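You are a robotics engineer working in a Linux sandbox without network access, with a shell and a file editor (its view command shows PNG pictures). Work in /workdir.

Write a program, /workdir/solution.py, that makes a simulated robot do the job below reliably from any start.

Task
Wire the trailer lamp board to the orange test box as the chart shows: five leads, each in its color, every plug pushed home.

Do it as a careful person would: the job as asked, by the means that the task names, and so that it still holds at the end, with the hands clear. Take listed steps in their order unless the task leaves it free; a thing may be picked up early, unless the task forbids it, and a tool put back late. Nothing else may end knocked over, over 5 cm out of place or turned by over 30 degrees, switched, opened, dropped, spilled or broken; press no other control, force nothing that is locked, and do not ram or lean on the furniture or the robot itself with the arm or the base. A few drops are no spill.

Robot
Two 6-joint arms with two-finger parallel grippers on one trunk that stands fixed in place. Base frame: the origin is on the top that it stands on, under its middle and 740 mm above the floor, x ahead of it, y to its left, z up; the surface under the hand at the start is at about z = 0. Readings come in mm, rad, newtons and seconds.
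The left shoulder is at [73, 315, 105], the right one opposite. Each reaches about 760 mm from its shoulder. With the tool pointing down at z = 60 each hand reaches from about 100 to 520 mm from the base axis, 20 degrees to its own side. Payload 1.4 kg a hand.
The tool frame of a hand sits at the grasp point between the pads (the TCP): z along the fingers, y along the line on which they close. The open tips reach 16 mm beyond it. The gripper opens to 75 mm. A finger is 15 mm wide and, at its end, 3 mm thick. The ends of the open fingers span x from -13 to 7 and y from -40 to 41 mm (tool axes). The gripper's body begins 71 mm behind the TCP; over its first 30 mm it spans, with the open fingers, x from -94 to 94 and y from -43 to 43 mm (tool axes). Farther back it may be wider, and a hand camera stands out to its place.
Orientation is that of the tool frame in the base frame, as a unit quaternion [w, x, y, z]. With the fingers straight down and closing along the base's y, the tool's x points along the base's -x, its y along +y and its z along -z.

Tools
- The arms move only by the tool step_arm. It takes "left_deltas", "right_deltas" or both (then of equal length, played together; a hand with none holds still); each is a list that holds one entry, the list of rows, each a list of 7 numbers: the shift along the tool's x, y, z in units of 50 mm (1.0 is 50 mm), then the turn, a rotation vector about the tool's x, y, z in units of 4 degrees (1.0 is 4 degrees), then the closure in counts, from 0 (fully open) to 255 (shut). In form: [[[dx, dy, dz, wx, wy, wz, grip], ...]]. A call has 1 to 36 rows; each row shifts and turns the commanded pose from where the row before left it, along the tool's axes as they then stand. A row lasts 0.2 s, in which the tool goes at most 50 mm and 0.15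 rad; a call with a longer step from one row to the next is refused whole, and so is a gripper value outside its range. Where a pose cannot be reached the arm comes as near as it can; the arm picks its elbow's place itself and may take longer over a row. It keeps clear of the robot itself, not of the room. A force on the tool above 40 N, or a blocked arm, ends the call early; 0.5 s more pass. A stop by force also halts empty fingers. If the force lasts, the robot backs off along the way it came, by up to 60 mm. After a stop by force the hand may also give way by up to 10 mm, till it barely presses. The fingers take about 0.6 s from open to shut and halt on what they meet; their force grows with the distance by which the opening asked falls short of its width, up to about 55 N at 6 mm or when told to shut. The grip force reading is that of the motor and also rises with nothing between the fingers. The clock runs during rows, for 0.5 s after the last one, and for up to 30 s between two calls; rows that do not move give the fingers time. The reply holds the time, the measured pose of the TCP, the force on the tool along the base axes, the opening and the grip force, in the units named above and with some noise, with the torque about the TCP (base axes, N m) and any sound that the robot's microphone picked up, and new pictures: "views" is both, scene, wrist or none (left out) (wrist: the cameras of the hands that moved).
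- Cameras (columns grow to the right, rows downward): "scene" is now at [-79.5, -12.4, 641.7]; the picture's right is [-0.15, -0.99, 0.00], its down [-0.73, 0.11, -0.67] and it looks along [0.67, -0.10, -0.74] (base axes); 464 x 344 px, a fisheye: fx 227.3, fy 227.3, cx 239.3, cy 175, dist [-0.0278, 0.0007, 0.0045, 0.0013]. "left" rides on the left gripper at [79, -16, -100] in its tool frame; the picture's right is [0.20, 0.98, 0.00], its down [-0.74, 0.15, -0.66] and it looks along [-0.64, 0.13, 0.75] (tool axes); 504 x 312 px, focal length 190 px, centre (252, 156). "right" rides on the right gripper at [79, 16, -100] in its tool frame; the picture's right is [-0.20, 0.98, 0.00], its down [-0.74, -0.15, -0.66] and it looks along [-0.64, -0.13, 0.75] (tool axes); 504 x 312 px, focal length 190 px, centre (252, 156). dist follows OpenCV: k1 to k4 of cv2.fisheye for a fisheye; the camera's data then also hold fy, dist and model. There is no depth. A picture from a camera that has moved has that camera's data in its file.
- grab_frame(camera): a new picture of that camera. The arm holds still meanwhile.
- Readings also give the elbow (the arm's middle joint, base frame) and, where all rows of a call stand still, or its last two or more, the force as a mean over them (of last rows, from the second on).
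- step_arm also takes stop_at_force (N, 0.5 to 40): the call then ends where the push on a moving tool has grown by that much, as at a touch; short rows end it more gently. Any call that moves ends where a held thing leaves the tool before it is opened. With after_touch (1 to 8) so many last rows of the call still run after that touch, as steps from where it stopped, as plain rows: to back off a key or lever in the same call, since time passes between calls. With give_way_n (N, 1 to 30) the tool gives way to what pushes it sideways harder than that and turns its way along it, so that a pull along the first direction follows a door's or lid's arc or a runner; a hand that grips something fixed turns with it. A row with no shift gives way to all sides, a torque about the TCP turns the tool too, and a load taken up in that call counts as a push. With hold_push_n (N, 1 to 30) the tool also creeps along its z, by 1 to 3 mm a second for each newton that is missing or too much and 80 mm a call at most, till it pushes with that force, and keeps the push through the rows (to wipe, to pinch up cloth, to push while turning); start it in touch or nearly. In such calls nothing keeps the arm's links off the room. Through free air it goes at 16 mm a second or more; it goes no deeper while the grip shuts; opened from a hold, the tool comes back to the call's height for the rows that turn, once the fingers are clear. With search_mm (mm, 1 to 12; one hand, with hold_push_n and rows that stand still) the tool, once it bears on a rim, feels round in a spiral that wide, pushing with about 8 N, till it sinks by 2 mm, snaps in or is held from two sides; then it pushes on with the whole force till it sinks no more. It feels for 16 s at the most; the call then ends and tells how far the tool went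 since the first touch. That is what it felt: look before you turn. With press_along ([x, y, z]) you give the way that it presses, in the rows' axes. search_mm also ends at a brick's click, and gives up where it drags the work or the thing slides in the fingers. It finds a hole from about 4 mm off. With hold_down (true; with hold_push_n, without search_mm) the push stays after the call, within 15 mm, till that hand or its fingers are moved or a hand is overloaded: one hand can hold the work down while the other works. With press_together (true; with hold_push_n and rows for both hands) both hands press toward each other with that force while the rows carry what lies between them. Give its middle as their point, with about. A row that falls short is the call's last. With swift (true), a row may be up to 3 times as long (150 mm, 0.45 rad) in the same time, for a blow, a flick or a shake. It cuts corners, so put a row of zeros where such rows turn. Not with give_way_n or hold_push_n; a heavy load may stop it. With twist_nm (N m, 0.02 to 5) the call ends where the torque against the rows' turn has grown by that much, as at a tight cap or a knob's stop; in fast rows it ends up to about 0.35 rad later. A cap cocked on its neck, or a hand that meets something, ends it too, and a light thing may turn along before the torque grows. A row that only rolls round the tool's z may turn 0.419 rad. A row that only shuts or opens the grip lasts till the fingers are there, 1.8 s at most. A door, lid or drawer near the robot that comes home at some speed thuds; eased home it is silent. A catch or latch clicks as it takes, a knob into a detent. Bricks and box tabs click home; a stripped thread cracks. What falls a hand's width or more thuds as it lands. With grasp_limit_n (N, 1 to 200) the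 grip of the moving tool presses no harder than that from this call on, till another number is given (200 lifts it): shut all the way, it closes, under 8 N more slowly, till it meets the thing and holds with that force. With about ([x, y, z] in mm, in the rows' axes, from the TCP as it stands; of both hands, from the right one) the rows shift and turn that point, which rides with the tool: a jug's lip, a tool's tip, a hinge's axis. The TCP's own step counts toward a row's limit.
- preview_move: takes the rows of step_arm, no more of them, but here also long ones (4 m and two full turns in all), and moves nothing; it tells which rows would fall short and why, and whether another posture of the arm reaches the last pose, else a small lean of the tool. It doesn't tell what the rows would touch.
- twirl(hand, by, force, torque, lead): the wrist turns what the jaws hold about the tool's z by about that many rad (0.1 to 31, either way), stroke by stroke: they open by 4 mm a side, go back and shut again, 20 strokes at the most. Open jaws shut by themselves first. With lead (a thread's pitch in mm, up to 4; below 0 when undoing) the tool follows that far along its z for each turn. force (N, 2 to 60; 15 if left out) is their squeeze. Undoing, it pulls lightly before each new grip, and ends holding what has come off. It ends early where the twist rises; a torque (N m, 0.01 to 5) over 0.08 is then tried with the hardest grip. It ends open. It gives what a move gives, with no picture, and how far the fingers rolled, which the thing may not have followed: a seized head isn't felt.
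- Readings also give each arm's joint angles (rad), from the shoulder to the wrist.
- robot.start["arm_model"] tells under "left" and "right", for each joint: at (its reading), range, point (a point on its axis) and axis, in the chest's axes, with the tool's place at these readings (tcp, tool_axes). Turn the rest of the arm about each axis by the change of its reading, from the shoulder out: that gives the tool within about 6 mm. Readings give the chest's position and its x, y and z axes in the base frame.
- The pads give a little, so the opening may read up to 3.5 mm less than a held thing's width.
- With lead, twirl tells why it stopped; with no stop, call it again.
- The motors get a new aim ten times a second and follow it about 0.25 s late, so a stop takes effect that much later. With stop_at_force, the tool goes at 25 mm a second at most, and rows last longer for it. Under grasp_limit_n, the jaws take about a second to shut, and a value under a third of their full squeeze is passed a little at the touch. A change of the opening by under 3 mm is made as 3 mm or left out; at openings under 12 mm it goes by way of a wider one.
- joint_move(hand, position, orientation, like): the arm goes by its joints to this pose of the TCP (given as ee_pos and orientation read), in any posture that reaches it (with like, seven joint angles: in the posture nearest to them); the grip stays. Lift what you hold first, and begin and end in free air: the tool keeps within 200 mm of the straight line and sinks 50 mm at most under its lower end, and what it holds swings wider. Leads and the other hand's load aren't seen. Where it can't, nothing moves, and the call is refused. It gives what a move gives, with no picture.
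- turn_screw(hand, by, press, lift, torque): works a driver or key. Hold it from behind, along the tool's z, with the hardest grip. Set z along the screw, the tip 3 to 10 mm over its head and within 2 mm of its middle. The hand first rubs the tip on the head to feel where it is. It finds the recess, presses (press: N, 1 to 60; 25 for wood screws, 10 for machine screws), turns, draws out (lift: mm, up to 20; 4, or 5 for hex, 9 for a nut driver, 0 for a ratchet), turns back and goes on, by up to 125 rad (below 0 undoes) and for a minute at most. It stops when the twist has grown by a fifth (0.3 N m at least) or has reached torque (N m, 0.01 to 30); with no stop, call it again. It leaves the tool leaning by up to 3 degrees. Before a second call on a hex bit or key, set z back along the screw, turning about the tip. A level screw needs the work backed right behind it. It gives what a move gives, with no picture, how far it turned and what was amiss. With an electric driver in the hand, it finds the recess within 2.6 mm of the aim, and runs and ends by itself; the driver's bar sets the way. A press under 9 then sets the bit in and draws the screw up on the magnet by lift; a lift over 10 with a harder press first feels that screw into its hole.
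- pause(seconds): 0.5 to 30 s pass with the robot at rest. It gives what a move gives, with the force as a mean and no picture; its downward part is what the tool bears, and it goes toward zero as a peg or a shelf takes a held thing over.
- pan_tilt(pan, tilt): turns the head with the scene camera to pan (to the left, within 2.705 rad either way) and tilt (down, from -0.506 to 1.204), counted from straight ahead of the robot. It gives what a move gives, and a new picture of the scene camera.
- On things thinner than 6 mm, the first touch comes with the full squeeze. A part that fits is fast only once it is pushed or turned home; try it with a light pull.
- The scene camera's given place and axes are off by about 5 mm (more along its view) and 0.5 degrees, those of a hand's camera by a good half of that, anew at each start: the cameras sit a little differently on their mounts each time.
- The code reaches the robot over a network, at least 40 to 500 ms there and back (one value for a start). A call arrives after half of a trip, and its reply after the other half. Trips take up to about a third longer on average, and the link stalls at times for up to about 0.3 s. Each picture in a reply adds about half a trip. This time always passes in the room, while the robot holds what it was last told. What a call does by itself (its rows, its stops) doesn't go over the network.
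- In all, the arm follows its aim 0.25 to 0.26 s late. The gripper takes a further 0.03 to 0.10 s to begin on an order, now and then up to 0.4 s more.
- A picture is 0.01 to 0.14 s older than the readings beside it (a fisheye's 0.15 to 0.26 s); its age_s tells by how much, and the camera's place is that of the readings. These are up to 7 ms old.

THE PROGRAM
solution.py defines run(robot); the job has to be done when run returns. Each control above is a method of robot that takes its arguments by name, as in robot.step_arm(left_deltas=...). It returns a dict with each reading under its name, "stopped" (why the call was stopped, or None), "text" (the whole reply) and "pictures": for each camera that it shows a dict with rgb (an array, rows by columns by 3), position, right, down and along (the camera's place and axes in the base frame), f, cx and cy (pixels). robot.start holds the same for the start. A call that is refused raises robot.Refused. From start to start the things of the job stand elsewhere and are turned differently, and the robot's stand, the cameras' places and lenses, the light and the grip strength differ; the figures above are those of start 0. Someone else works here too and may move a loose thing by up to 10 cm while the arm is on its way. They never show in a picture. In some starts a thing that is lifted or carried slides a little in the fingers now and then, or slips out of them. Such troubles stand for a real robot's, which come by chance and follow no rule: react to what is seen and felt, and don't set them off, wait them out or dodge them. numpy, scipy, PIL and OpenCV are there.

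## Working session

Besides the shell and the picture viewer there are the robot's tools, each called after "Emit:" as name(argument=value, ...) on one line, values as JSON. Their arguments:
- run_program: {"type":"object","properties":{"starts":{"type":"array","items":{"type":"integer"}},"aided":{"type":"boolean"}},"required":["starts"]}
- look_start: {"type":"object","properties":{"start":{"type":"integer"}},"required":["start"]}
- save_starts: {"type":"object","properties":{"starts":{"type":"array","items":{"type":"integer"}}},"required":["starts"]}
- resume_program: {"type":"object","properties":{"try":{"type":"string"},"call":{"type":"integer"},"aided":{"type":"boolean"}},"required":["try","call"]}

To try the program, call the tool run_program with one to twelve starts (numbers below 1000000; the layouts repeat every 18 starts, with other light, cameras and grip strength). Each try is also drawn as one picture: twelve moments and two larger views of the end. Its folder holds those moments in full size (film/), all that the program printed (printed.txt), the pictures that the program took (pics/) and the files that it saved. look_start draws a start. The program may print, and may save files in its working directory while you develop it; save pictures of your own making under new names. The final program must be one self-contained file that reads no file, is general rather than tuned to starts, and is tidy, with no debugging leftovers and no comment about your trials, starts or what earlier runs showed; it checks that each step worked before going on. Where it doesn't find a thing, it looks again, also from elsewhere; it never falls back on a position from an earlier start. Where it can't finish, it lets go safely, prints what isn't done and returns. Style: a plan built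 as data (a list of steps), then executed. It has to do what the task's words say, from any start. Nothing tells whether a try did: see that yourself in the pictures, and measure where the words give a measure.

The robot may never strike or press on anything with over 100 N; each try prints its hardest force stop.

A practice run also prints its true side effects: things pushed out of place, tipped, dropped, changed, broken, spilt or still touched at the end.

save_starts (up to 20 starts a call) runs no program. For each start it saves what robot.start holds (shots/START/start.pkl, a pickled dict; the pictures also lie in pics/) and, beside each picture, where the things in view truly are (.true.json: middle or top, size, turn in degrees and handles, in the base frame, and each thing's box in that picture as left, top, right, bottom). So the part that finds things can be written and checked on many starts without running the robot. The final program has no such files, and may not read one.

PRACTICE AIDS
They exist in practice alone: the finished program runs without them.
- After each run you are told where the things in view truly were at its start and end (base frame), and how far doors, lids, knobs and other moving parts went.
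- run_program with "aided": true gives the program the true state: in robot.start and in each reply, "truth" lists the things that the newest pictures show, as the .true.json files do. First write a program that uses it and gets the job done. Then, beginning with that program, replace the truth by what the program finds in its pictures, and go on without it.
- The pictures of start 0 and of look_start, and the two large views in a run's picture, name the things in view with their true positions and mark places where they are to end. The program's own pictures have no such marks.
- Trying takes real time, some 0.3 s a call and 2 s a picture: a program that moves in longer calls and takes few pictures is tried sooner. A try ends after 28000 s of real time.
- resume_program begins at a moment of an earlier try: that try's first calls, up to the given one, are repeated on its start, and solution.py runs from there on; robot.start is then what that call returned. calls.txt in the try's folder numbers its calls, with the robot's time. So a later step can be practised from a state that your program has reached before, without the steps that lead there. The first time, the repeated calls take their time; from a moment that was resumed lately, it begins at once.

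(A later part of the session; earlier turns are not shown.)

```bash
cd /workdir; cat src/a_kin.py src/d_hand.py
```

```text
from contextlib import suppress
from itertools import permutations, product

import cv2
import numpy as np
from scipy.optimize import least_squares, linear_sum_assignment
from scipy.spatial import ConvexHull
from scipy.spatial.transform import Rotation

rad, inv = np.radians, np.linalg.inv
UP = np.array([0.0, 0.0, 1.0])
RANDOM = np.random.default_rng(0)


class Trouble(Exception):
    """A step did not work out."""


# ---------------------------------------------------------------- geometry

def unit(v):
    v = np.asarray(v, float)
    return v / size(v)[..., None]


def pose(position=(0, 0, 0), turn=(0, 0, 0)):
    """A 4x4 pose, or a stack of them, from positions and rotation vectors."""
    position, turn = np.broadcast_arrays(np.asarray(position, float), np.asarray(turn, float))
    T = np.zeros(position.shape[:-1] + (4, 4))
    T[..., :3, :3] = Rotation.from_rotvec(turn.reshape(-1, 3).copy()).as_matrix().reshape(position.shape + (3,))
    T[..., :3, 3] = position
    T[..., 3, 3] = 1
    return T


def about(axis, angle):
    """A turn about the x (0), y (1) or z (2) axis."""
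    return pose(turn=np.multiply.outer(angle, np.eye(3)[axis]))


def frame(position, x, y, z):
    return pose(position, Rotation.from_matrix(np.stack([x, y, z], -1)).as_rotvec())


def turn_of(T):
    return Rotation.from_matrix(T[..., :3, :3]).as_rotvec()


def apply(T, points):
    """Points given in the frame T, in the frame that T is given in."""
    points = np.asarray(points, float)
    moved = np.atleast_2d(points) @ np.swapaxes(T[..., :3, :3], -1, -2) + T[..., None, :3, 3]
    return moved if points.ndim > 1 else moved[..., 0, :]


def size(v):
    return np.linalg.norm(v, axis=-1)


def short(value, need):
    return np.maximum(need - value, 0)


def raised(T, height):
    return pose([0, 0, height]) @ T


def backed(T, distance):
    return T @ pose([0, 0, -distance])


def box_distance(points, low, high):
    beyond = np.maximum(np.asarray(low) - points, points - np.asarray(high))
    return size(np.maximum(beyond, 0)) + np.minimum(beyond.max(-1), 0)


def maximise(score, guess, spread, rounds=10, count=300):
    """Cross-entropy search; score takes a stack of candidates."""
    best, mean, shape = np.array(guess, float), np.array(guess, float), np.diag(np.square(spread))
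    for _ in range(rounds):
        tries = np.vstack([best, RANDOM.multivariate_normal(mean, shape, count)])
        scores = score(tries)
        elite = tries[np.argsort(-scores)[:count // 10]]
        best, shape, mean = elite[0], 0.15 * shape + np.cov(elite.T), elite.mean(0)
    return best, scores.max()


class Chain:
    """Closed-form kinematics of one arm: a yaw, three pitches, a wrist yaw and a roll."""

    JOINTS = [0, 1, 3, 4, 5, 6]

    def __init__(self, start, side):
        model, chest = start["arm_model"][side], np.array(start["chest position"])
        self.at = np.array(model["at"])[self.JOINTS]
        self.limits = np.array(model["range"])[self.JOINTS]
        self.points = np.array(model["point"])[self.JOINTS] + chest
        self.axes = unit(np.array(model["axis"])[self.JOINTS])
        self.rest = frame(model["tcp"] + chest, *model["tool_axes"])
        self.base = self.points[0] * [1, 1, 0]
        wrist = self.points[5] + self.axes[5] * ((self.points[4] - self.points[5]) @ self.axes[5])
        self.wrist = apply(inv(self.rest), wrist)
        outward = np.cross(self.axes[1], UP)
        plane = (np.vstack([self.points[1:4], wrist]) - self.base) @ np.array([UP, outward]).T @ [1, 1j]
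        self.shoulder, self.links = plane[0], np.abs(np.diff(plane))
        angles = self._angles(self.rest)[0]
        self.sense = np.sign(np.diag(self._angles(self.forward(self.at + 0.01 * np.eye(6)))[0] - angles))
        self.zero = self.at - self.sense * angles

    def shifts(self, q):
        """How each link has moved from its place in the arm model."""
        T, links = np.eye(4), []
        for angle, point, axis in zip(np.moveaxis(q - self.at, -1, 0), self.points, self.axes):
            T = T @ pose(point, np.multiply.outer(angle, axis)) @ pose(-point)
            links.append(T)
        return links

    def forward(self, q):
        return self.shifts(q)[-1] @ self.rest

    def _angles(self, T):
        wrist = apply(T, self.wrist) - self.base
        heading = np.arctan2(wrist[..., 1], wrist[..., 0])
        local = about(2, -heading) @ T
        pitch = np.pi - np.arctan2(local[..., 0, 2], -local[..., 2, 2])
        local = about(1, np.pi - pitch) @ local
        swing = np.arcsin(np.clip(local[..., 1, 2], -1, 1))
        roll = np.arctan2(-local[..., 0, 1], -local[..., 0, 0])
        upper, fore, hand = self.links
        span = wrist[..., 2] + 1j * np.hypot(wrist[..., 0], wrist[..., 1]) - self.shoulder - hand * np.exp(1j * pitch)
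        cosine = (np.abs(span) ** 2 - upper ** 2 - fore ** 2) / (2 * upper * fore)
        elbow = np.arccos(np.clip(cosine, -1, 1))
        lift = np.angle(span / (upper + fore * np.exp(1j * elbow)))
        return np.stack([-heading, lift, elbow, pitch - lift - elbow, swing, roll], -1), np.abs(cosine) < 1

    def inverse(self, T, offsets):
        """Joint readings for a tool pose, and their least distance from a limit (below 0: out of reach)."""
        angles, reached = self._angles(T)
        q = self.zero + self.sense * angles - offsets
        room = np.minimum(q - self.limits[:, 0], self.limits[:, 1] - q).min(-1)
        return q, np.where(reached, np.minimum(room, angles[..., 2] - 0.2), -1.0)


# ---------------------------------------------------------------- hands

HAND_BALLS = np.array([[1, 0, 8, 10], [-6, 0, -10, 20], [-16, 0, -36, 29], [-8, 24, -76, 24], [-8, -24, -76, 24],
                       [-78, 24, -76, 24], [-78, -24, -76, 24], [-44, 0, -70, 42], [-80, 0, -104, 20],
                       [-44, 0, -125, 33], [-44, 0, -166, 36], [25, 0, -123, 12], [55, 0, -119, 16], [90, 0, -110, 30]])
BACKLASH = rad([0.12, 0.05, 0.02, 0.03, 0.07, 0.05])
STIFFNESS = np.array([45, 45, 50, 17, 12, 8]) * 1000
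JOINT_SETS = np.array(list(product((0, 1), repeat=6)))


class Hand:
    """One arm with its gripper and camera. Poses are true ones: corrected for the joints' offsets and the foot's place."""

    def __init__(self, robot, side):
        self.robot, self.side, self.chain = robot, side, Chain(robot.start, side)
        self.offsets, self.foot, self.grip = np.zeros(6), np.eye(4), 0
        self.heading, self.bias = np.zeros(6), np.zeros((2, 6))
        self.hold = self.kind = self.table = self.lit = None
        self.snapped = False
        self.q = self.aim = np.array(robot.start[f"{side}_joint angles"])[Chain.JOINTS]
        self.note(robot.start)
        data = robot.start["pictures"][side]
        self.mount = inv(self.pose) @ frame(data["position"], data["right"], data["down"], data["along"])
        self.relax()

    def note(self, reply):
        self.reply = reply
        self.reading = np.array(reply[f"{self.side}_joint angles"])[Chain.JOINTS]
        self.q = np.clip(self.q, self.reading - BACKLASH, self.reading + BACKLASH)
        self.opening = reply[f"{self.side}_opening"]
        return reply

    def forward(self, q):
        return self.foot @ self.chain.forward(q + self.offsets)

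    @property
    def pose(self):
        return self.forward(self.q)

    def joints(self, T):
        return self.chain.inverse(inv(self.foot) @ T, self.offsets)

    def balls(self, q):
        """Centres and radii of balls that cover the hand and then the arm."""
        links, points = [self.foot @ link for link in self.chain.shifts(q + self.offsets)], self.chain.points
        share = np.linspace(0, 1, 5)[:, None]
        parts = [apply(links[5] @ self.chain.rest, HAND_BALLS[:, :3]), apply(links[3], points[4:5]),
                 apply(links[2], points[3] + share * (points[2] - points[3])),
                 apply(links[1], points[2] + share[1:] * (points[1] - points[2]))]
        return np.concatenate(parts, -2), np.r_[HAND_BALLS[:, 3], 38, [42] * 9]

    def friction(self, q):
        """How far each joint trails its aim, going up and going down."""
        reach = size((apply(self.chain.forward(q), self.chain.wrist) - self.chain.base)[:2])
        return self.bias + [[1], [-1]] * (BACKLASH + rad([0.33, max(0.3, reach / 320 - 0.2), 0.82, 0.9, 0.65, 0.52]))

    def send(self, rows, **options):
        """Plays rows of shift (mm) and turn (rad); gives the reason if they were cut short."""
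        rows = [[*(row[:3] / 50), *(row[3:] / rad(4)), self.grip] for row in np.asarray(rows, float)]
        for first in range(0, len(rows), 36):
            part = np.array(rows[first:first + 36]).tolist()
            reply = self.note(self.robot.step_arm(**{f"{self.side}_deltas": [part]}, **options))
            self.snapped |= "heard: snap" in reply["text"]
            if reply["stopped"] or "out of reach" in reply["text"]:
                self.relax()
                return reply["stopped"] or "out of reach"
        return None

    def relax(self):
        """Sets the arm's aim to where it is."""
        self.aim, self.heading = self.reading, np.zeros(6)
        T = self.chain.forward(self.aim)
        with suppress(self.robot.Refused):
            self.note(self.robot.joint_move(hand=self.side, position=T[:3, 3].tolist(), like=self.reply[f"{self.side}_joint angles"],
                                            orientation=np.roll(Rotation.from_matrix(T[:3, :3]).as_quat(), 1).tolist()))

    def follow(self, path, pace=25, free=True, load=0):
        """Goes through joint angles, leading each joint by its friction; in free air it learns that friction."""
        aims, last = [self.aim], self.q
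        for q in path:
            moving = np.abs(q - last) > rad(0.03)
            self.heading = np.where(moving, np.sign(q - last), self.heading)
            up, down = self.friction(q)
            aim = q + load + (up + down) / 2 + np.where(moving, 0.5, 0.3) * self.heading * (up - down)
            aim = np.clip(aim, *(self.chain.limits + [0.01, -0.01]).T)
            ends = self.chain.forward(np.linspace(aims[-1], aim, 9))
            change = inv(ends[:-1]) @ ends[1:]
            count = 8 * max(size(change[:, :3, 3]).max(), 300 * size(turn_of(change)).max()) / pace
            aims += list(np.linspace(aims[-1], aim, int(count) + 2)[1:])
            last = q
        poses = self.chain.forward(np.array(aims + aims[-1:] * (3 if len(aims) > 5 else 1)))
        change = inv(poses[:-1]) @ poses[1:]
        self.aim = aims[-1]
        if len(path) > 1:
            self.q = path[-2]
        stopped = self.send(np.c_[change[:, :3, 3], turn_of(change)])
        if stopped:
            raise Trouble(f"the {self.side} arm was stopped: {stopped}")
        LOG[-1].update(aim=self.aim, goal=last, side=self.side, q=self.q, pace=pace, free=free)  #dev
        if free and pace > 12:
            self.bias = 0.5 * self.bias
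        elif free:
            used = moving & (self.heading == [[1], [-1]])
            self.bias = np.clip(self.bias + 0.7 * used * (last - self.q), -rad(1), rad(1))

    def press(self, T, force, point=(0, 0, 15), pace=4):
        """Goes to a pose in which a point of the hand bears down with about this force, leading the soft joints to suit."""
        levers = (apply(self.forward(self.q + 1e-3 * np.eye(6)), point) - apply(self.pose, point))[:, 2] / 1e-3
        self.line(T, pace, free=False, load=-force * levers / STIFFNESS)

    def line(self, T, pace=12, free=True, load=0):
        """Goes straight to a pose."""
        start = self.pose
        shift, turn = T[:3, 3] - start[:3, 3], turn_of(inv(start) @ T)
        share = np.linspace(0, 1, int(max(size(shift) / 12, size(turn) / 0.1)) + 2)[1:, None]
        path, room = self.joints(pose(share * shift) @ start @ pose(turn=share * turn))
        if room.min() < 0:
            raise Trouble(f"the {self.side} hand can't reach its goal")
        self.follow(path, pace, free, load)

    def settle(self, T, point=(0, 0, 12), within=1.2):
        """Brings a point of the hand to its place at the pose T, by those joints that do it most exactly."""
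        def miss(q):
            now = self.forward(q)
            return np.concatenate([apply(T, point) - apply(now, point), 25 * turn_of(T @ inv(now))], -1)

        for _ in range(6):
            error = miss(self.q)
            TRACE.append(size(error))  #dev
            if size(error) < within:
                break
            levers = (error - miss(self.q + 1e-3 * np.eye(6))).T / 1e-3
            used = levers * JOINT_SETS[:, None, :]
            across = np.swapaxes(used, 1, 2)
            steps = np.linalg.solve(across @ used + 200 * np.eye(6), across @ error[:, None])[..., 0]
            left = size(steps @ levers.T - error) ** 2 + (used ** 2).sum((1, 2)) * rad(0.12) ** 2
            if left.argmin() == 0:
                break
            self.follow([self.q + steps[left.argmin()]], pace=12)
        say('   settle', np.array(TRACE), ''); TRACE.clear()  #dev
        if size(miss(self.q)) > 9:
            raise Trouble(f"something holds the {self.side} hand back")

    def open_to(self, width):
        self.grip = round(255 * (1 - width / 75))
        self.send(np.zeros((2, 6)))

    def look(self):
        self.send(np.zeros((1, 6)), views="wrist")
        pictures = self.reply.get("pictures") or self.robot.grab_frame(camera=self.side)["pictures"]
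        return Picture(pictures[self.side], self.pose @ self.mount, self.q)

    def sight(self, colour):
        return PlugSight(self.look(), colour, self.table)
```

```bash
cd /workdir; cat src/e_bench.py
```

```text
# ---------------------------------------------------------------- the bench

CHART = {"white": "GROUND", "brown": "TAIL", "yellow": "LEFT", "green": "RIGHT", "blue": "BACKUP"}

# The sockets' labels, with their places along the row (mm to the left).
BOX_SOCKETS = {"GROUND": 100, "TAIL": 50, "LEFT": 0, "RIGHT": -50, "BACKUP": -100}
BOARD_SOCKETS = {"LEFT": 150, "BACKUP": 70, "GROUND": 0, "TAIL": -70, "RIGHT": -150}

GENTLY = 14  # mm a row


class Panel:
    """A row of five sockets. Its frame lies under the middle one, x away from the labels, y along the row."""

    def __init__(self, name, orange, height, labels, solids):
        self.name, self.orange, self.height, self.solids = name, orange, height, solids
        self.labels, self.row = list(labels), np.array([[0, y, height] for y in labels.values()], float)
        self.place = self.pattern = None

    def frame(self, place=None):
        x, y, turn = self.place if place is None else place
        return pose([x, y, 0], [0, 0, turn])

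    def sockets(self, place=None):
        return apply(self.frame(place), self.row)

    def under(self, points):
        """Whether the panel's level top is under these points."""
        low, high = np.array(self.solids[0])[:, :2]
        return box_distance(apply(inv(self.frame()), points)[..., :2], low, np.minimum(high, [35, 999])) < 0

    def rings(self, picture, reach):
        """The empty sockets of this panel that a picture shows within some reach of their expected places."""
        sockets = self.sockets()
        rings = find_rings(picture, self.height, sockets.min(0) - reach - 12, sockets.max(0) + reach + 12)
        if not len(rings):
            return rings
        around = picture.project(rings[:, None] + [[0, 14, 0], [0, -14, 0], [14, 0, 0]])
        redness = np.median(sample(picture.rgb[..., 0] * 1.0 - picture.rgb[..., 2], around), 1)
        return rings[(redness > 70) == self.orange]

    def whole_row(self, picture):
        """Pixels of all five sockets by their number, known by their spacing; empty if one is missing."""
        rings, length = self.rings(picture, 90), self.row[0, 1] - self.row[-1, 1]
        for first, last in permutations(rings, 2):
            if abs(size(first - last) / length - 1) < 0.15 and first[1] > last[1]:
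                gaps = size((first + last) / 2 + (self.row[:, 1:2] * (first - last) / length)[:, None] - rings)
                if gaps.min(1).max() < 0.04 * length:
                    return dict(enumerate(picture.project(rings[gaps.argmin(1)])))
        return {}

    def seen(self, picture, reach=16):
        """Pixels of the sockets that are seen near their expected places, by their number."""
        rings = self.rings(picture, reach)
        gaps = size(rings[:, None] - self.sockets())
        return {gap.argmin(): pixel for gap, pixel in zip(gaps, picture.project(rings)) if gap.min() < reach}

    def marks(self, picture, margin=0, turn=0.0):
        """The light and dark marks on the panel's top and a margin round it, as from above, and where the picture shows them."""
        low, high = np.array(self.solids[0])
        grid = level_grid(self.height, low - margin, np.minimum(high, [30, 999, 999]) + margin, 1.5)
        pixels = picture.project(grid, inv(self.frame(self.place + [0, 0, turn])) @ picture.camera)
        grey = sample(picture.rgb.mean(2), pixels)
        return np.clip((grey - cv2.GaussianBlur(grey, (0, 0), 3)) / 25, -1, 1), picture.holds(pixels)

    def learn(self, pictures):
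        """Keeps the pattern of the labels and, as they are all alike, more faintly of the rings."""
        marks, shown = zip(*[self.marks(picture) for picture in pictures])
        self.pattern = np.ma.median(np.ma.array(marks, mask=~np.array(shown)), 0).filled(0).astype(np.float32)
        self.pattern[-27:] *= 0.5

    def moved(self, picture, reach=120):
        """Whether the panel's pattern shows clearly elsewhere; if so, that becomes its place."""
        turns = rad(np.arange(-21, 22, 1.5))
        scores = np.array([cv2.matchTemplate(np.multiply(*self.marks(picture, reach, turn)), self.pattern, cv2.TM_CCORR)
                           for turn in turns]) / np.sum(self.pattern ** 2)
        shifts = level_grid(0, (-reach, -reach), (reach + 1, reach + 1), 1.5)
        staying = scores[np.abs(turns) < rad(4)][:, size(shifts) < 12].max()
        turn, row, column = np.unravel_index(scores.argmax(), scores.shape)
        self.stats = staying, scores[:, size(shifts) > 20].max()  #dev
        if scores.max() < max(0.33, 1.4 * staying):
            return False
        self.place = self.place + [0, 0, turns[turn]]
        self.place[:2] = apply(self.frame(), shifts[row, column])[:2]
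        return True


class Bench:
    """What is known of the two hands and the things between them."""

    def __init__(self, robot):
        self.robot = robot
        self.left, self.right = self.hands = Hand(robot, "left"), Hand(robot, "right")
        self.box = Panel("test box", True, 48.5, BOX_SOCKETS, [([-52, -130, 0], [29, 130, 48])])
        self.board = Panel("lamp board", False, 39.0, BOARD_SOCKETS,
                           [([-39, -210, 0], [77, 210, 39]), ([35, -210, 0], [77, 210, 92]), ([135, -250, 0], [290, 250, 275])])
        self.panels = self.box, self.board
        self.plugged, self.last_seen, self.missed, self.last_way = {}, {}, [], UP
        self.colour = self.edges = None

    @property
    def state(self):
        """How the left and the right hand hold the lead at hand and how many of its ends are set; None till the panels are known."""
        return None if self.box.pattern is None else (self.left.kind, self.right.kind, len(self.own_sockets()))

    def other(self, hand):
        return self.right if hand is self.left else self.left

    def seats(self, colour):
        return [(panel, panel.labels.index(CHART[colour])) for panel in self.panels]

    def own_sockets(self):
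        """Panel and number of the sockets in which the lead at hand is set."""
        return [seat for seat, colour in self.plugged.items() if colour == self.colour]

    def other_leads(self):
        """Where the other leads that are still loose were seen."""
        return [place for colour, place in self.last_seen.items() if colour != self.colour and colour not in self.plugged.values()]

    def slack(self, hand, T):
        """How much cord is to spare with a hand at some poses, where the lead's other end is held or set."""
        other = self.other(hand)
        anchors = [panel.sockets()[index] + 70 * UP for panel, index in self.own_sockets()]
        anchors += [apply(other.pose @ other.hold, TAIL)] if other.kind else []
        if not (anchors and hand.kind):
            return np.full(T.shape[:-2], CORD)
        return CORD - size(apply(T @ hand.hold, TAIL) - anchors[0])

    def on_table(self, points):
        """How far inside the table's outline some points are."""
        return -(points[..., :2] @ self.edges[:, :2].T + self.edges[:, 2]).max(-1)

    def off_panels(self, points):
        """Distance of points from the head's post, the panels, the chart and the plugs set so far."""
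        gaps = [size(points[..., :2] - [-80, 0]) - 100]
        for panel in self.panels:
            if panel.place is not None:
                local = apply(inv(panel.frame()), points)
                gaps += [box_distance(local, low, high) for low, high in panel.solids]
                gaps += [box_distance(local - panel.row[index], [-7, -7, 0], [7, 7, 45])
                         for owner, index in self.plugged if owner is panel]
        return np.min(gaps, 0)

    def over_cords(self, hand, q):
        """Distance of the arm from the space in which the cords of plugs that are set may stand."""
        centres, radii = hand.balls(q)
        gaps = [box_distance(centres - panel.sockets()[index], [-60, -60, -200], [60, 60, 75]) for panel, index in self.plugged]
        return (np.min(gaps + [centres[..., 2]], 0) - radii).min(-1)

    def clearance(self, hand, q, first=0):
        """Distance of the arm from the things on the bench, leaving out its first balls, and of the hand from its arm."""
        centres, radii = hand.balls(q)
        count = len(HAND_BALLS)
        own = size(centres[..., :count, None, :] - centres[..., None, -4:, :]) - radii[:count, None] - 66
        foot = box_distance(centres[..., :count, :] - hand.chain.base, [-50, -50, 0], [50, 50, 130]) - radii[:count] - 22
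        free = np.minimum(centres[..., 2], self.off_panels(centres))
        return np.min([(free - radii)[..., first:].min(-1), own.min((-1, -2)), foot.min(-1)], 0)

    def apart(self, hand, q, other_q=None, first=0):
        """Distance between the arms, leaving out the first balls of each against those of the other."""
        other = self.other(hand)
        (centres, radii), (others, _) = hand.balls(q), other.balls(other.q if other_q is None else other_q)
        radii[len(HAND_BALLS):] += 18
        gaps = size(centres[..., :, None, :] - others[..., None, :, :]) - radii[:, None] - radii
        gaps[..., :first, :first] = np.inf
        return gaps.min((-1, -2))

    def travel(self, hand, goal, margin=30, pace=30):
        """Goes to joint angles, straight or by the shortest detour that keeps clear."""
        def shortfall(routes):
            share = np.linspace(0, 1, 12)[:, None]
            q = (routes[:, :-1, None] * (1 - share) + routes[:, 1:, None] * share).reshape(len(routes), -1, 6)
            T = hand.forward(q)
            tips = T[..., :3, 3]
            gone = np.cumsum(size(np.diff(tips, axis=1, prepend=tips[:, :1])), 1)
            lack = 0
            for room in (self.clearance(hand, q), self.apart(hand, q), self.over_cords(hand, q), self.slack(hand, T)):
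                need = np.minimum(room[:, :1] + 0.3 * gone, room[:, -1:] + 0.3 * (gone[:, -1:] - gone))
                lack = lack + np.maximum(np.minimum(need, margin) - room - 2, 0).max(1)
            return 100 * lack + gone[:, -1] + 60 * size(np.diff(q, axis=1)).sum(1), lack

        def routes(vias):
            vias = np.clip(vias.reshape(-1, 2, 6), *(hand.chain.limits + [0.08, -0.08]).T)
            return np.concatenate([np.tile(hand.q, (len(vias), 1, 1)), vias, np.tile(goal, (len(vias), 1, 1))], 1)

        if self.slack(hand, hand.forward(goal)) < min(self.slack(hand, hand.pose), 0) - 20:
            raise Trouble(f"the cord is too short for the {hand.side} hand's way")
        vias = np.linspace(hand.q, goal, 4)[1:3].ravel()
        if shortfall(routes(vias))[1][0] > 0:
            vias, _ = maximise(lambda tries: -shortfall(routes(tries))[0], vias, [0.25] * 12, rounds=7, count=150)
        if shortfall(routes(vias))[1][0] > margin / 2:
            raise Trouble(f"the {hand.side} arm finds no free way")
        hand.follow(routes(vias)[0, 1:], pace)

    def back_off(self, hand):
        """A short move back along the fingers or, where there is no room for it, toward the most room."""
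        q, reach = hand.joints(backed(hand.pose, 45))
        q = np.vstack([hand.q, q, np.clip(hand.q + RANDOM.normal(0, 0.04, (300, 6)), *hand.chain.limits.T)])
        room = np.minimum(self.clearance(hand, q), self.apart(hand, q))
        hand.follow([q[1 if reach > 0.05 and room[1] > min(room[0], 15) else room.argmax()]], pace=GENTLY)

    def inspect(self, picture):
        """Follows a panel that has been moved and forgets plugs that have come out; tells whether all is as it was."""
        changes = [panel.name for panel in self.panels if panel.moved(picture)]
        for panel in self.panels:
            changes += [self.plugged.pop((panel, index)) for index in panel.seen(picture, 8) if (panel, index) in self.plugged]
        if changes: say('CHANGES', changes, [p.place * [1, 1, 57.3] for p in self.panels])  #dev
        return not changes

    def park(self, hand, backing=0):
        """Takes a hand out of the way; gently, if a cord that the other hand holds could be caught on it."""
        side = np.sign(hand.chain.base[1])
        rest = hand.joints(leaning(hand.chain.base + [170, side * 150, 190], side * rad(42), rad(25)))[0]
        if size(rest - hand.q) > 0.1:
            for _ in range(backing):
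                self.back_off(hand)
            self.travel(hand, rest, pace=GENTLY if self.other(hand).kind else 35)


def leaning(position, heading, lean, roll=0.0):
    """Fingers down, but leaning toward a heading; with no roll the camera is on the low side."""
    return pose(position) @ about(2, heading) @ about(1, np.pi - lean) @ about(2, roll)


def in_clear_view(hand, T, points):
    """Whether the camera of a hand at the pose T has these points in its picture and beyond its own fingers."""
    x, y, z = np.moveaxis(apply(inv(T @ hand.mount), points), -1, 0)
    return (np.abs(x) < 1.15 * z) & (y > -0.68 * z) & (y < 0.45 * np.abs(x) - 0.32 * z) & (y < 0.5 * z)


# ---------------------------------------------------------------- finding the panels and the arms' errors

def head_view(bench, pan):
    """The head camera's picture, and a function that gives the pixels of points."""
    bench.robot.pan_tilt(pan=pan, tilt=1.0)
    bench.robot.pause(seconds=0.5)
    data = bench.robot.grab_frame(camera="scene")["pictures"]["scene"]
    camera = frame(data["position"], data["right"], data["down"], data["along"])
    lens = np.array([[data["f"], 0, data["cx"]], [0, data.get("fy", data["f"]), data["cy"]], [0, 0, 1]])

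    def project(points):
        local = apply(inv(camera), points.reshape(-1, 3))
        pixels = cv2.fisheye.distortPoints((local[:, :2] / np.maximum(local[:, 2:], 1))[None], lens, np.array(data["dist"]))
        return pixels.reshape(points.shape[:-1] + (2,))

    return data["rgb"], project


def table_edges(rgb, project):
    """Lines round all that has the colour of the table between the arms."""
    grid = level_grid(0, (-150, -900), (800, 1100), 5)
    colours = chroma(cv2.GaussianBlur(sample(rgb, project(grid)), (0, 0), 1))
    alike = size(colours - np.median(colours[size(grid - [60, 0, 0]) < 90], 0)) < 0.11
    _, labels, stats, _ = cv2.connectedComponentsWithStats(cv2.morphologyEx(alike.astype(np.uint8), cv2.MORPH_OPEN, np.ones((5, 5))))
    return ConvexHull(grid[(labels > 0) & (stats[labels, cv2.CC_STAT_AREA] > 300)][:, :2]).equations


def spot_box(bench):
    """Rough place of the orange box, from the head camera, which also shows the table's edges."""
    for pan in (0.2, -0.3, 0.7):
        rgb, project = head_view(bench, pan)
        bench.edges = table_edges(rgb, project)
        grid = level_grid(bench.box.height, (40, -400), (560, 650), 2)
        hue, saturation, value = cv2.split(cv2.cvtColor(sample(rgb, project(grid)), cv2.COLOR_RGB2HSV))
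        orange = ((hue > 12) & (hue < 44) & (saturation > 0.67) & (value > 90)).astype(np.uint8)
        outlines, _ = cv2.findContours(cv2.morphologyEx(orange, cv2.MORPH_CLOSE, np.ones((5, 5))), cv2.RETR_EXTERNAL, cv2.CHAIN_APPROX_NONE)
        for outline in outlines:
            corners = cv2.boxPoints(cv2.minAreaRect(outline))[:, ::-1] * 2 + grid[0, 0, :2]
            short, long = sorted(np.diff(corners[:3], axis=0), key=size)
            if 230 < size(long) < 300 and 65 < size(short) < 130:
                turn = np.arctan(-long[0] / long[1])
                return np.r_[corners.mean(0) + (size(short) / 2 - 29) * np.array([np.cos(turn), np.sin(turn)]), turn]
    raise Trouble("the orange test box is not in sight")


def survey_poses(bench, hand, count):
    """Well spread joint angles from which a hand's camera sees both rows of sockets."""
    sockets = np.vstack([panel.sockets() for panel in bench.panels])
    position = sockets.mean(0) * [1, 1, 0] + RANDOM.uniform([-200, -300, 120], [80, 300, 220], (30000, 3))
    outward = np.arctan2(*(position - hand.chain.base).T[1::-1])
    heading, lean, roll = RANDOM.uniform([-0.9, 0.1, -1.9], [0.9, 1.1, 1.9], (30000, 3)).T
    T = leaning(position, outward + heading, lean, roll)
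    q, room = hand.joints(T)
    sight = (T @ hand.mount)[:, None, :3, 3] - sockets
    seen = in_clear_view(hand, T, sockets) & (sight[..., 2] / size(sight) ** 2 > 1 / 480)
    worth = seen.sum(1) + 3 * seen.reshape(-1, 2, 5).all(2).sum(1)
    good = np.flatnonzero((room > 0.15) & (worth > 3))
    good = good[(bench.clearance(hand, q[good]) > 45) & (bench.apart(hand, q[good]) > 60)]
    chosen = [good[np.argmax(worth[good] - size(sight[good]).max(1) / 1000)]]
    while len(chosen) < count:
        novelty = size((q[good, None] - q[chosen]) * [2, 1.5, 1.5, 1, 1, 0.6]).min(1)
        chosen.append(good[np.argmax(novelty * worth[good])])
    route = [chosen.pop(0)]
    while chosen:
        route.append(chosen.pop(np.argmin(size(q[chosen] - q[route[-1]]))))
    return q[route]


def adjust(bench, views):
    """Fits both arms' errors and the panels' places to the rings seen; each view has a little play of its own."""
    spread = np.r_[0.012, 0.012, 0.012, 0.06, 0.06, 0.06, 12, 6, 3, 0.012, 0.012, 0.004, 0.004, 0.004]
    mounts = [hand.mount for hand in bench.hands]

    def misses(x):
        arms, places, plays = x[:28].reshape(2, 14), x[28:34].reshape(2, 3), x[34:].reshape(-1, 6)
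        bench.box.place, bench.board.place = places
        sockets = {panel: panel.sockets() for panel in bench.panels}
        result = [(arms / spread).ravel(), plays.ravel() / 0.0015]
        for hand, mount, arm in zip(bench.hands, mounts, arms):
            hand.offsets = arm[:6]
            hand.foot = pose(hand.chain.base + arm[6:9], [*arm[9:11], 0]) @ pose(-hand.chain.base)
            hand.mount = pose([7, 0, 16], arm[11:]) @ pose([-7, 0, -16]) @ mount
            own = [n for n, view in enumerate(views) if view[0] is hand]
            for n, camera in zip(own, hand.forward([views[n][1].q for n in own] + plays[own]) @ hand.mount):
                _, picture, rows = views[n]
                picture.camera = camera
                result += [(picture.project(sockets[panel][list(row)]) - list(row.values())).ravel() / 0.12
                           for panel, row in rows.items() if row]
        return np.concatenate(result)

    x = np.r_[np.zeros(28), bench.box.place, bench.board.place, np.zeros(6 * len(views))]
    for loss in ("linear", "soft_l1"):
        x = least_squares(misses, x, x_scale="jac", loss=loss, f_scale=2, max_nfev=6).x
    say(np.round(x[:28].reshape(2, 14) * np.r_[[57.3] * 6, 1, 1, 1, [57.3] * 5], 1).tolist(), 'play', np.degrees(x[34:].std()).round(2))  #dev
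    return np.abs(misses(x))


def table_colour(bench, pictures):
    """The chroma of the bare table round the box."""
    points = apply(bench.box.frame(), level_grid(0, (-200, -400), (100, 400), 10).reshape(-1, 3))
    points = points[(points[:, 0] < bench.box.place[0] - 80) | (np.abs(points[:, 1] - bench.box.place[1]) > 250)]
    colours = np.vstack([sample(p.rgb, p.project(points)[None])[0, p.holds(p.project(points))] for p in pictures])
    return np.median(chroma(colours[colours.max(1) > 90]), 0)


def calibrate(bench):
    """Finds the panels, and by their sockets the errors of both arms and their cameras."""
    bench.box.place = bench.board.place = None
    for hand in bench.hands:
        hand.offsets, hand.foot = np.zeros(6), np.eye(4)
        hand.follow(reaching(hand, hand.pose[:3, 3] * [1, 1, 0] + 190 * UP)[0], pace=30)
        bench.park(hand)
    bench.box.place = spot_box(bench)
    bench.board.place = bench.box.place + np.r_[115 * bench.box.frame()[:2, 0], 0]
    views = []
    for hand in bench.hands:
        pictures = []
        for q in survey_poses(bench, hand, 10):
            with suppress(Trouble):
                bench.travel(hand, q, margin=50, pace=40)
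            pictures.append(hand.look())
            views.append((hand, pictures[-1], {panel: panel.whole_row(pictures[-1]) for panel in bench.panels}))
        hand.mount = place_by_fingers(pictures, hand.mount, hand.opening)
        bench.park(hand)
    first = adjust(bench, views)
    views = [(hand, picture, {panel: panel.seen(picture) for panel in bench.panels}) for hand, picture, _ in views]
    misses = adjust(bench, views)
    counts = [sum(len(rows[panel]) for owner, _, rows in views if owner is hand) for hand in bench.hands for panel in bench.panels]
    say('fit', first.mean().round(2), counts)  #dev
    if max(first.mean(), misses.mean()) > 1 or min(counts) < 5:
        raise Trouble("the pictures of the sockets don't agree")
    for panel in bench.panels:
        panel.learn([picture for _, picture, _ in views])
    for hand in bench.hands:
        hand.table = table_colour(bench, [picture for owner, picture, _ in views if owner is hand])
    say('rings', [sum(map(len, rows.values())) for h, p, rows in views], 'miss', misses.mean().round(2), misses.max().round(1), 'box', bench.box.place * [1, 1, 57.3], 'board', bench.board.place * [1, 1, 57.3], 'table', [(h.table * 100).round() for h in bench.hands])  #dev
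    STORE['views'] = [(h.side, p, {k.name: r for k, r in rows.items()}) for h, p, rows in views]  #dev
```

```bash
cd /workdir; cat src/f_grasp.py src/h_run.py
```

```text
# ---------------------------------------------------------------- ways to hold a plug
# A hold is the plug's pose in the tool frame; its angle is that of the pin, from the fingers' way toward the camera.

HOIST = 520.0


def finger_span(z):
    """Where a finger begins and ends along the tool's x."""
    return np.interp(z, [-38, 15.3], [-50, -5.7]), np.interp(z, [-68, -5.7, 15.3], [12, 7.3, 6.1])


def finger_rim():
    z = np.linspace(-30, 15.3, 90)
    back, front = finger_span(z)
    x = np.r_[back, np.linspace(back[-1], front[-1], 24), front]
    return np.c_[x, 0 * x, np.r_[z, [15.3] * 24, z]]


def hand_shape(opening):
    """Centres and radii of balls that follow the fingers closely, and then the rest of the hand."""
    z = 14.5 - np.cumsum([0, 3, 3.5, 4, 4.5, 5, 6, 7, 8, 9, 10, 11])
    radius = np.interp(z, [-68, -40, -20, 0, 16], [9, 7.5, 4.5, 2.5, 1.5])
    back, front = finger_span(z)
    balls = [np.c_[x, side * (opening / 2 + radius), z, radius]
             for side in (1, -1) for x in np.linspace(back + radius, front - radius, 5)]
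    balls = np.vstack(balls + [HAND_BALLS[3:]])
    return balls[:, :3], balls[:, 3]


def hold_across(angle, by_pin, depth=6.0):
    """A hold across the pin or the sleeve, the fingertips reaching so deep past the axis, and the length that is held."""
    turn, way = about(1, angle), -np.sign(np.sin(angle))
    across, _, along = apply(inv(turn), finger_rim()).T
    axis = (way * across).max() - depth
    crossing = along[np.abs(way * across - axis) < 0.6]
    if by_pin:
        front = along[np.abs(way * across - axis) < RADIUS].min() - 2.5
        return turn @ pose([way * axis, 0, front]), front + PIN - crossing.min()
    return turn @ pose([way * axis, 0, crossing.max() + 11]), min(np.ptp(crossing), SLEEVE - 11)


def hold_behind(angle):
    return pose([-1, 0, 8]) @ about(1, angle) @ pose([0, 0, 18.5])


def angle_of(hold):
    return np.arctan2(hold[0, 2], hold[2, 2])


def plan_pick(bench, hand, plug, by_pin):
    """The cost and hand pose of the best way to take a lying plug."""
    level = pose(plug[:3, 3]) @ about(2, np.arctan2(plug[1, 2], plug[0, 2])) @ about(1, np.pi / 2)
    tilt, ways = rad(np.arange(-24, 25, 4)), []
    balls, radii = hand_shape(24)
    for angle in rad(np.r_[55:135:5, -55:-135:-5]):
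        hold, length = hold_across(angle, by_pin)
        T = level @ about(2, tilt + np.pi * (angle > 0)) @ inv(hold)
        (q, room), (_, room_above) = hand.joints(T), hand.joints(raised(T, 45))
        fingers = (bench.off_panels(apply(raised(T, 4), balls)) - radii).min(1)
        cost = (100 * short(np.minimum(room, room_above), 0.1) + short(bench.clearance(hand, q, 3), 8) + 3 * short(fingers, 3)
                + 2 * short(length, 10) + (tilt / rad(8)) ** 2 + (np.cos(angle) / 0.5) ** 2 + 30 * by_pin * short(-np.cos(angle), -0.15))
        if bench.other(hand).kind:
            cost += 0.5 * short(bench.apart(hand, q), 25) + 6 * (angle > 0)
        ways.append((cost.min(), T[cost.argmin()]))
    return min(ways, key=lambda way: way[0])


def clutter(bench, eyes, points):
    """How far the lines of sight through some points are from ending on bare table."""
    rays = unit(points - eyes)
    lengths = (points[:, 2:] - [0, 45, 90]) / np.maximum(-rays[:, 2:], 0.2)
    behind = points[:, None] + lengths[..., None] * rays[:, None]
    bases = np.min([size(behind[..., :2] - hand.chain.base[:2]) for hand in bench.hands], 0)
    return 20 * short(-rays[:, 2], 0.7) + 0.05 * short(np.minimum(bench.off_panels(behind), bases - 70).min(1), 45)


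def plan_meeting(bench, hold, place):
    """The right hand's pose and the left hand's roll round the plug, for passing it on near a place."""
    giver, taker = bench.right, bench.left
    rolls = rad(np.arange(0, 361, 10))
    (own, own_radii), (other, other_radii) = hand_shape(14), hand_shape(34)
    margin = np.where(own_radii > 10, 8, 0)[:, None] + np.where(other_radii > 10, 8, 0)
    links = giver.hold @ about(2, rolls) @ inv(hold)
    gaps = np.min([(size(own[:, None] - apply(backed(links, distance), other)[:, None]) - own_radii[:, None] - other_radii - margin).min((1, 2))
                   for distance in (0, 15, 40)], 0)
    sleeve = apply(giver.hold, [0, 0, -18])
    rays = unit(sleeve - (backed(links, 14) @ taker.mount)[:, :3, 3])
    in_sight = (size(np.cross(own - sleeve, rays[:, None])) - own_radii).min(1)
    roll_costs = 2 * short(gaps, 7) + 0.15 * short(in_sight, 12)

    def poses(x):
        return leaning(x[:, :3], *x[:, 3:6].T)

    def worth(x):
        given = poses(x)
        plug = given @ giver.hold
        taken = plug @ about(2, x[:, 6]) @ inv(hold)
        (q, room), (taker_q, taker_room) = giver.joints(given), taker.joints(taken)
        room = np.min([room, taker_room, giver.joints(backed(given, 45))[1], taker.joints(backed(taken, 55))[1]], 0)
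        cost = (100 * short(room, 0.2) + np.interp(x[:, 6] % (2 * np.pi), rolls, roll_costs)
                + (size((plug[:, :3, 3] - place) / [70, 70, 40])) ** 2 + 2 * taken[:, 2, 1] ** 2 + 20 * short(-given[:, 2, 2], 0.45)
                + clutter(bench, (taken @ taker.mount)[:, :3, 3], plug[:, :3, 3]) + 0.3 * size((q - giver.q)[:, 3:]) ** 2
                + np.interp(bench.slack(giver, given), [-200, 80, 130, CORD], [60, 0, 0, 10]))
        best = np.argsort(cost)[:400]
        q, taker_q, total = q[best], taker_q[best], np.full(len(x), 1e4)
        total[best] = (cost[best] + short(bench.apart(taker, taker_q, q, first=len(HAND_BALLS)), 25)
                       + 0.3 * sum(short(bench.clearance(hand, angles), 50) + short(bench.over_cords(hand, angles), 20)
                                   for hand, angles in ((giver, q), (taker, taker_q))))
        return -total

    outward = np.arctan2(*(place - giver.chain.base)[1::-1])
    x = np.r_[place, outward, 0, 0, 0] + RANDOM.uniform([-90, -60, -30, -2.2, 0, -3.2, 0], [60, 60, 30, 2.2, 1.4, 3.2, 6.3], (30000, 7))
    ways = [maximise(worth, guess, [25, 25, 15, 0.15, 0.15, 0.15, 0.15], rounds=6) for guess in x[np.argsort(-worth(x))[:4]]]
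    best, score = max(ways, key=lambda way: way[1])
    given = poses(best[None])[0]; plug = given @ giver.hold; taken = plug @ about(2, best[6]) @ inv(hold)  #dev
    say('   meet', round(np.degrees(angle_of(giver.hold))), 'cost', np.round([-w[1] for w in ways], 1), plug[:3, 3].round(), 'roll', np.degrees(best[6]).round(), 'pin', plug[:3, 2], 'giver', given[:3, 2], 'taker', taken[:3, 2])  #dev
    if score < -55:
        raise Trouble("the hands can't meet with the plug held like this")
    return poses(best[None])[0], best[6]


def reaching(hand, points):
    """Joint angles that bring a hand to some points, and their room: the fingers as near to straight down as can be,
    and rolled so that the cord of a plug held from the back falls clear of them."""
    points = np.atleast_2d(points)
    outward = np.arctan2(*(points - hand.chain.base).T[1::-1])
    q, room = hand.joints(leaning(points[:, None], outward[:, None], rad(np.arange(0, 100, 5)), rad(-70) * (hand.kind == "back")))
    room = np.minimum(room, q[..., 2] - 0.45)
    chosen = np.arange(len(points)), np.minimum(room, 0.15).argmax(1)
    return q[chosen], room[chosen]


def aloft(hand, place):
    """Joint angles with which a lead hangs free of the bench, as near over a place as the arm reaches."""
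    outward = (place - hand.chain.base) * [1, 1, 0]
    return reaching(hand, hand.chain.base + unit(outward) * np.clip(size(outward), 300, 480) + HOIST * UP)[0][0]


def bench_spots(bench):
    spots = level_grid(RADIUS, (-10, -700), (600, 900), 35).reshape(-1, 3)
    reach = np.min([size(spots - hand.chain.base) for hand in bench.hands], 0)
    for panel in bench.panels:
        spots[panel.under(spots), 2] += panel.height
    return spots[(reach > 110) & (reach < 590) & (bench.off_panels(spots) > 5) & (bench.on_table(spots) > 0)]


def bare(bench, points):
    """Distance of points on the table from its edges, the panels, the arms' feet and the other leads that lie about."""
    gaps = [size((points - hand.chain.base)[..., :2]) - 80 for hand in bench.hands]
    gaps += [size(points - other - [60, 0, 0]) - 70 for other in bench.other_leads()]
    return np.min(gaps + [bench.off_panels(points), bench.on_table(points)], 0)


def open_ground(bench, hand):
    """A spot near a hand round which a lead can fall flat on the table."""
    spots = bench_spots(bench)
    room = np.minimum(bench.on_table(spots), bench.off_panels(spots))
    return spots[np.argmin(short(room, 180) + 0.2 * size((spots - hand.pose[:3, 3])[:, :2])
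                           + 5 * short(90, np.abs(size(spots - hand.chain.base) - 390)))]


def plan_laying(bench, hand):
    """Where a hanging plug is let down for the right hand to take, and joint angles that swing down round that spot,
    so that the plug topples and trails, and then slacken the cord. A way that has just failed is not taken again."""
    x, y, heading, height = RANDOM.uniform([20, -450, -np.pi, 100], [480, 150, np.pi, 200], (6000, 4)).T
    spot, way = np.c_[x, y, 0 * x], about(2, heading)[:, :3, 0]
    length = 320 if hand.kind == "back" else 360
    swing = np.linspace(0, np.arccos(height / length), 7)[..., None]
    arc = spot + length * (np.sin(swing) * way + np.cos(swing) * UP)
    path = np.concatenate([[spot + 410 * UP], arc, [arc[-1] - 50 * way]])
    (high, high_room), (far, far_room), (low, low_room) = [reaching(hand, path[n]) for n in (0, -2, -1)]
    strip = bare(bench, spot[:, None] + np.array([-40, 0, 60])[:, None] * way[:, None])
    cost = (100 * short(np.min([high_room, far_room, low_room], 0), 0.12) + 0.15 * short(strip, 110).max(1) + 0.04 * height
            + ((size(spot - bench.right.chain.base) - 330) / 50) ** 2 + (size(path[-1] - bench.box.frame()[:3, 3]) / 250) ** 2
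            + 0.2 * sum(short(bench.clearance(hand, q), 35) + short(bench.over_cords(hand, q), 20) for q in (high, far, low))
            + 6 * np.exp(-(size(way - bench.last_way) / 0.5) ** 2) + RANDOM.random(len(x)))
    if hand is bench.left:
        cost += 0.1 * short(bench.apart(hand, low, reaching(bench.right, spot + 50 * UP)[0]), 100)
    best = cost.argmin()
    bench.last_way = way[best]
    say('   laying', cost.min().round(1), spot[best, :2].round(), np.degrees(heading[best]).round(), path[-1, best].round(), strip[best].min().round())  #dev
    return spot[best], reaching(hand, path[:, best])[0]


def plan_waiting(bench, poses):
    """Joint angles at which the right hand holds its end of the lead while the left hand goes through some poses."""
    hand, tails = bench.right, apply(poses @ bench.left.hold, TAIL)
    x = RANDOM.uniform([-280, -280, 60, -0.5, 0, -2], [150, 100, 170, 0.5, 0.6, 2], (8000, 6))
    position = tails[-1] * [1, 1, 0] + x[:, :3]
    T = leaning(position, np.arctan2(*(position - hand.chain.base).T[1::-1]) + x[:, 3], x[:, 4], x[:, 5])
    q, room = hand.joints(T)
    cords = tails - apply(T @ hand.hold, TAIL)[:, None]
    cost = (100 * short(room, 0.15) + 0.3 * short(CORD - size(cords).max(1), 90) + size(q - hand.q) ** 2
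            + 4 * (unit(cords[:, -1]) * (T @ hand.hold)[:, :3, 2]).sum(1) + 0.2 * short(tails[:, 1].min() - position[:, 1], 60))
    best = np.argsort(cost)[:1000]
    q = q[best]
    cost = cost[best] + 0.3 * (short(bench.clearance(hand, q), 40) + short(bench.over_cords(hand, q), 20)
                               + short(bench.apart(hand, (q + hand.q) / 2), 40)
                               + sum(short(bench.apart(hand, q, other), 55) for other in bench.left.joints(poses)[0]))
    say('   waiting', cost.min().round(1), position[best[cost.argmin()]].round(), size(cords[best[cost.argmin()]]).round())  #dev
    return q[cost.argmin()]


def upright(position, turn=0.0):
    """A plug with its pin down."""
    return pose(position) @ about(2, turn) @ about(1, np.pi)


def plan_insertion(bench, hand, hold, socket):
    """The turn about the vertical with which a held plug is best set in a socket, and how high above it can be reached."""
    turns, heights = rad(np.arange(-180, 180, 5)), np.arange(0, 101, 20)
    T = upright(socket, turns) @ inv(hold)
    q, room = hand.joints(np.array([raised(T, height) for height in heights]))
    room = np.minimum.accumulate(room)
    sight_lines = socket + np.linspace(0.2, 0.8, 7)[:, None, None] * ((raised(T, PIN) @ hand.mount)[:, :3, 3] - socket)
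    outward = np.arctan2(*(socket - hand.chain.base)[1::-1])
    cost = (100 * short(room[3], 0.2) + 10 * short(room[-1], 0.1) + 0.5 * short(bench.clearance(hand, q[0], 2), 25)
            + short(bench.off_panels(sight_lines).min(0), 9) - 2 * np.cos(turns - outward))
    best = cost.argmin()
    say('   insertion cost', cost.min().round(1), 'turn', np.degrees(turns[best]).round(), 'outward', np.degrees(outward).round(), heights[max(np.sum(room[:, best] > 0.05) - 1, 0)])  #dev
    return turns[best], heights[max(np.sum(room[:, best] > 0.05) - 1, 0)]


# ---------------------------------------------------------------- the job

# The way of one lead. A step is due when the state is as given: how the left hand and the right hand hold the lead,
# and how many of its ends are set. Further steps for the same state are taken only if the ones before failed.
ROUTE = [
    *[((None, None, 0), take_lead)] * 2, ((None, None, 0), fetch_lead),
    (("cord", None, 0), drop_left), ((None, "cord", 0), drop_right),
    ((None, "sleeve", 0), move_lead),
    *[(("sleeve", None, 0), take_other_end)] * 4, (("sleeve", None, 0), drop_left),
    (("sleeve", "pin", 0), drop_left),
    *[((None, "pin", 0), hand_over)] * 3, ((None, "pin", 0), drop_right),
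    *[(("back", None, 0), take_other_end)] * 4, (("back", None, 0), drop_left),
    *[(("back", "pin", 0), insert)] * 2, (("back", "pin", 0), drop_left),
    *[((None, "pin", 1), hand_over)] * 3, ((None, "pin", 1), drop_right),
    (("back", None, 1), insert), (("back", None, 1), review_hold), (("back", None, 1), insert), (("back", None, 1), drop_left),
    ((None, None, 1), take_loose_end), ((None, None, 1), unplug),
]
ROUNDS = 5
IDLE = (None, None, 0)
PREPARATION = [(None, None, calibrate)] * 3 + [(None, IDLE, survey_leads)]


def make_plan(bench):
    """Steps of (colour, state, action): the leads on the right first, near leads before those beyond them; then a check,
    and all that again for what is still missing."""
    places = {colour: bench.last_seen.get(colour, np.array([900, 900, 0])) for colour in CHART}
    order = sorted(CHART, key=lambda colour: (places[colour][1] > bench.box.place[1], places[colour][0]))
    wiring = [(colour, state, action) for colour in order for state, action in ROUTE * ROUNDS]
    return wiring + [(None, IDLE, check_wiring)] + wiring + [(None, IDLE, withdraw)] * 3


def take_stock(bench):
    """After a trouble: hands that hold nothing open and withdraw."""
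    for hand in bench.hands:
        hand.send(np.zeros((1, 6)))
        if hand.kind and not grips(hand, hand.kind):
            bench.last_seen[bench.colour] = hand.pose[:3, 3] * [1, 1, 0]
            hand.kind = None
    for hand in bench.hands:
        if not hand.kind:
            with suppress(Trouble):
                release(bench, hand)


def execute(bench, steps):
    for colour, state, action in steps:
        try:
            if colour != bench.colour:
                for hand in bench.hands:
                    if hand.kind:
                        put_down(bench, hand)
                bench.colour = colour
            if state == bench.state:
                say('STEP', colour, state, action.__name__, round(bench.left.reply['time_s'])); save(bench, f's{len(LOG)}')  #dev
                action(bench)
        except (Trouble, bench.robot.Refused, ValueError, IndexError) as trouble:
            print(f"{action.__name__}: {trouble}")
            say('TROUBLE', trouble, '' if isinstance(trouble, Trouble) else traceback.format_exc())  #dev
            take_stock(bench)


def run(robot):
    bench = Bench(robot)
    execute(bench, PREPARATION)
    save(bench, 'cal')  #dev
    if bench.state:
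        execute(bench, make_plan(bench))
    missing = [f"the {colour} plug in {CHART[colour]} of the {panel.name}"
               for colour in CHART for panel, index in bench.seats(colour) if (panel, index) not in bench.plugged]
    print("Not done: " + "; ".join(missing) if missing else "All five leads are wired.")
    say('END', len(bench.plugged), bench.left.reply['time_s'], round(time.process_time()))  #dev
```

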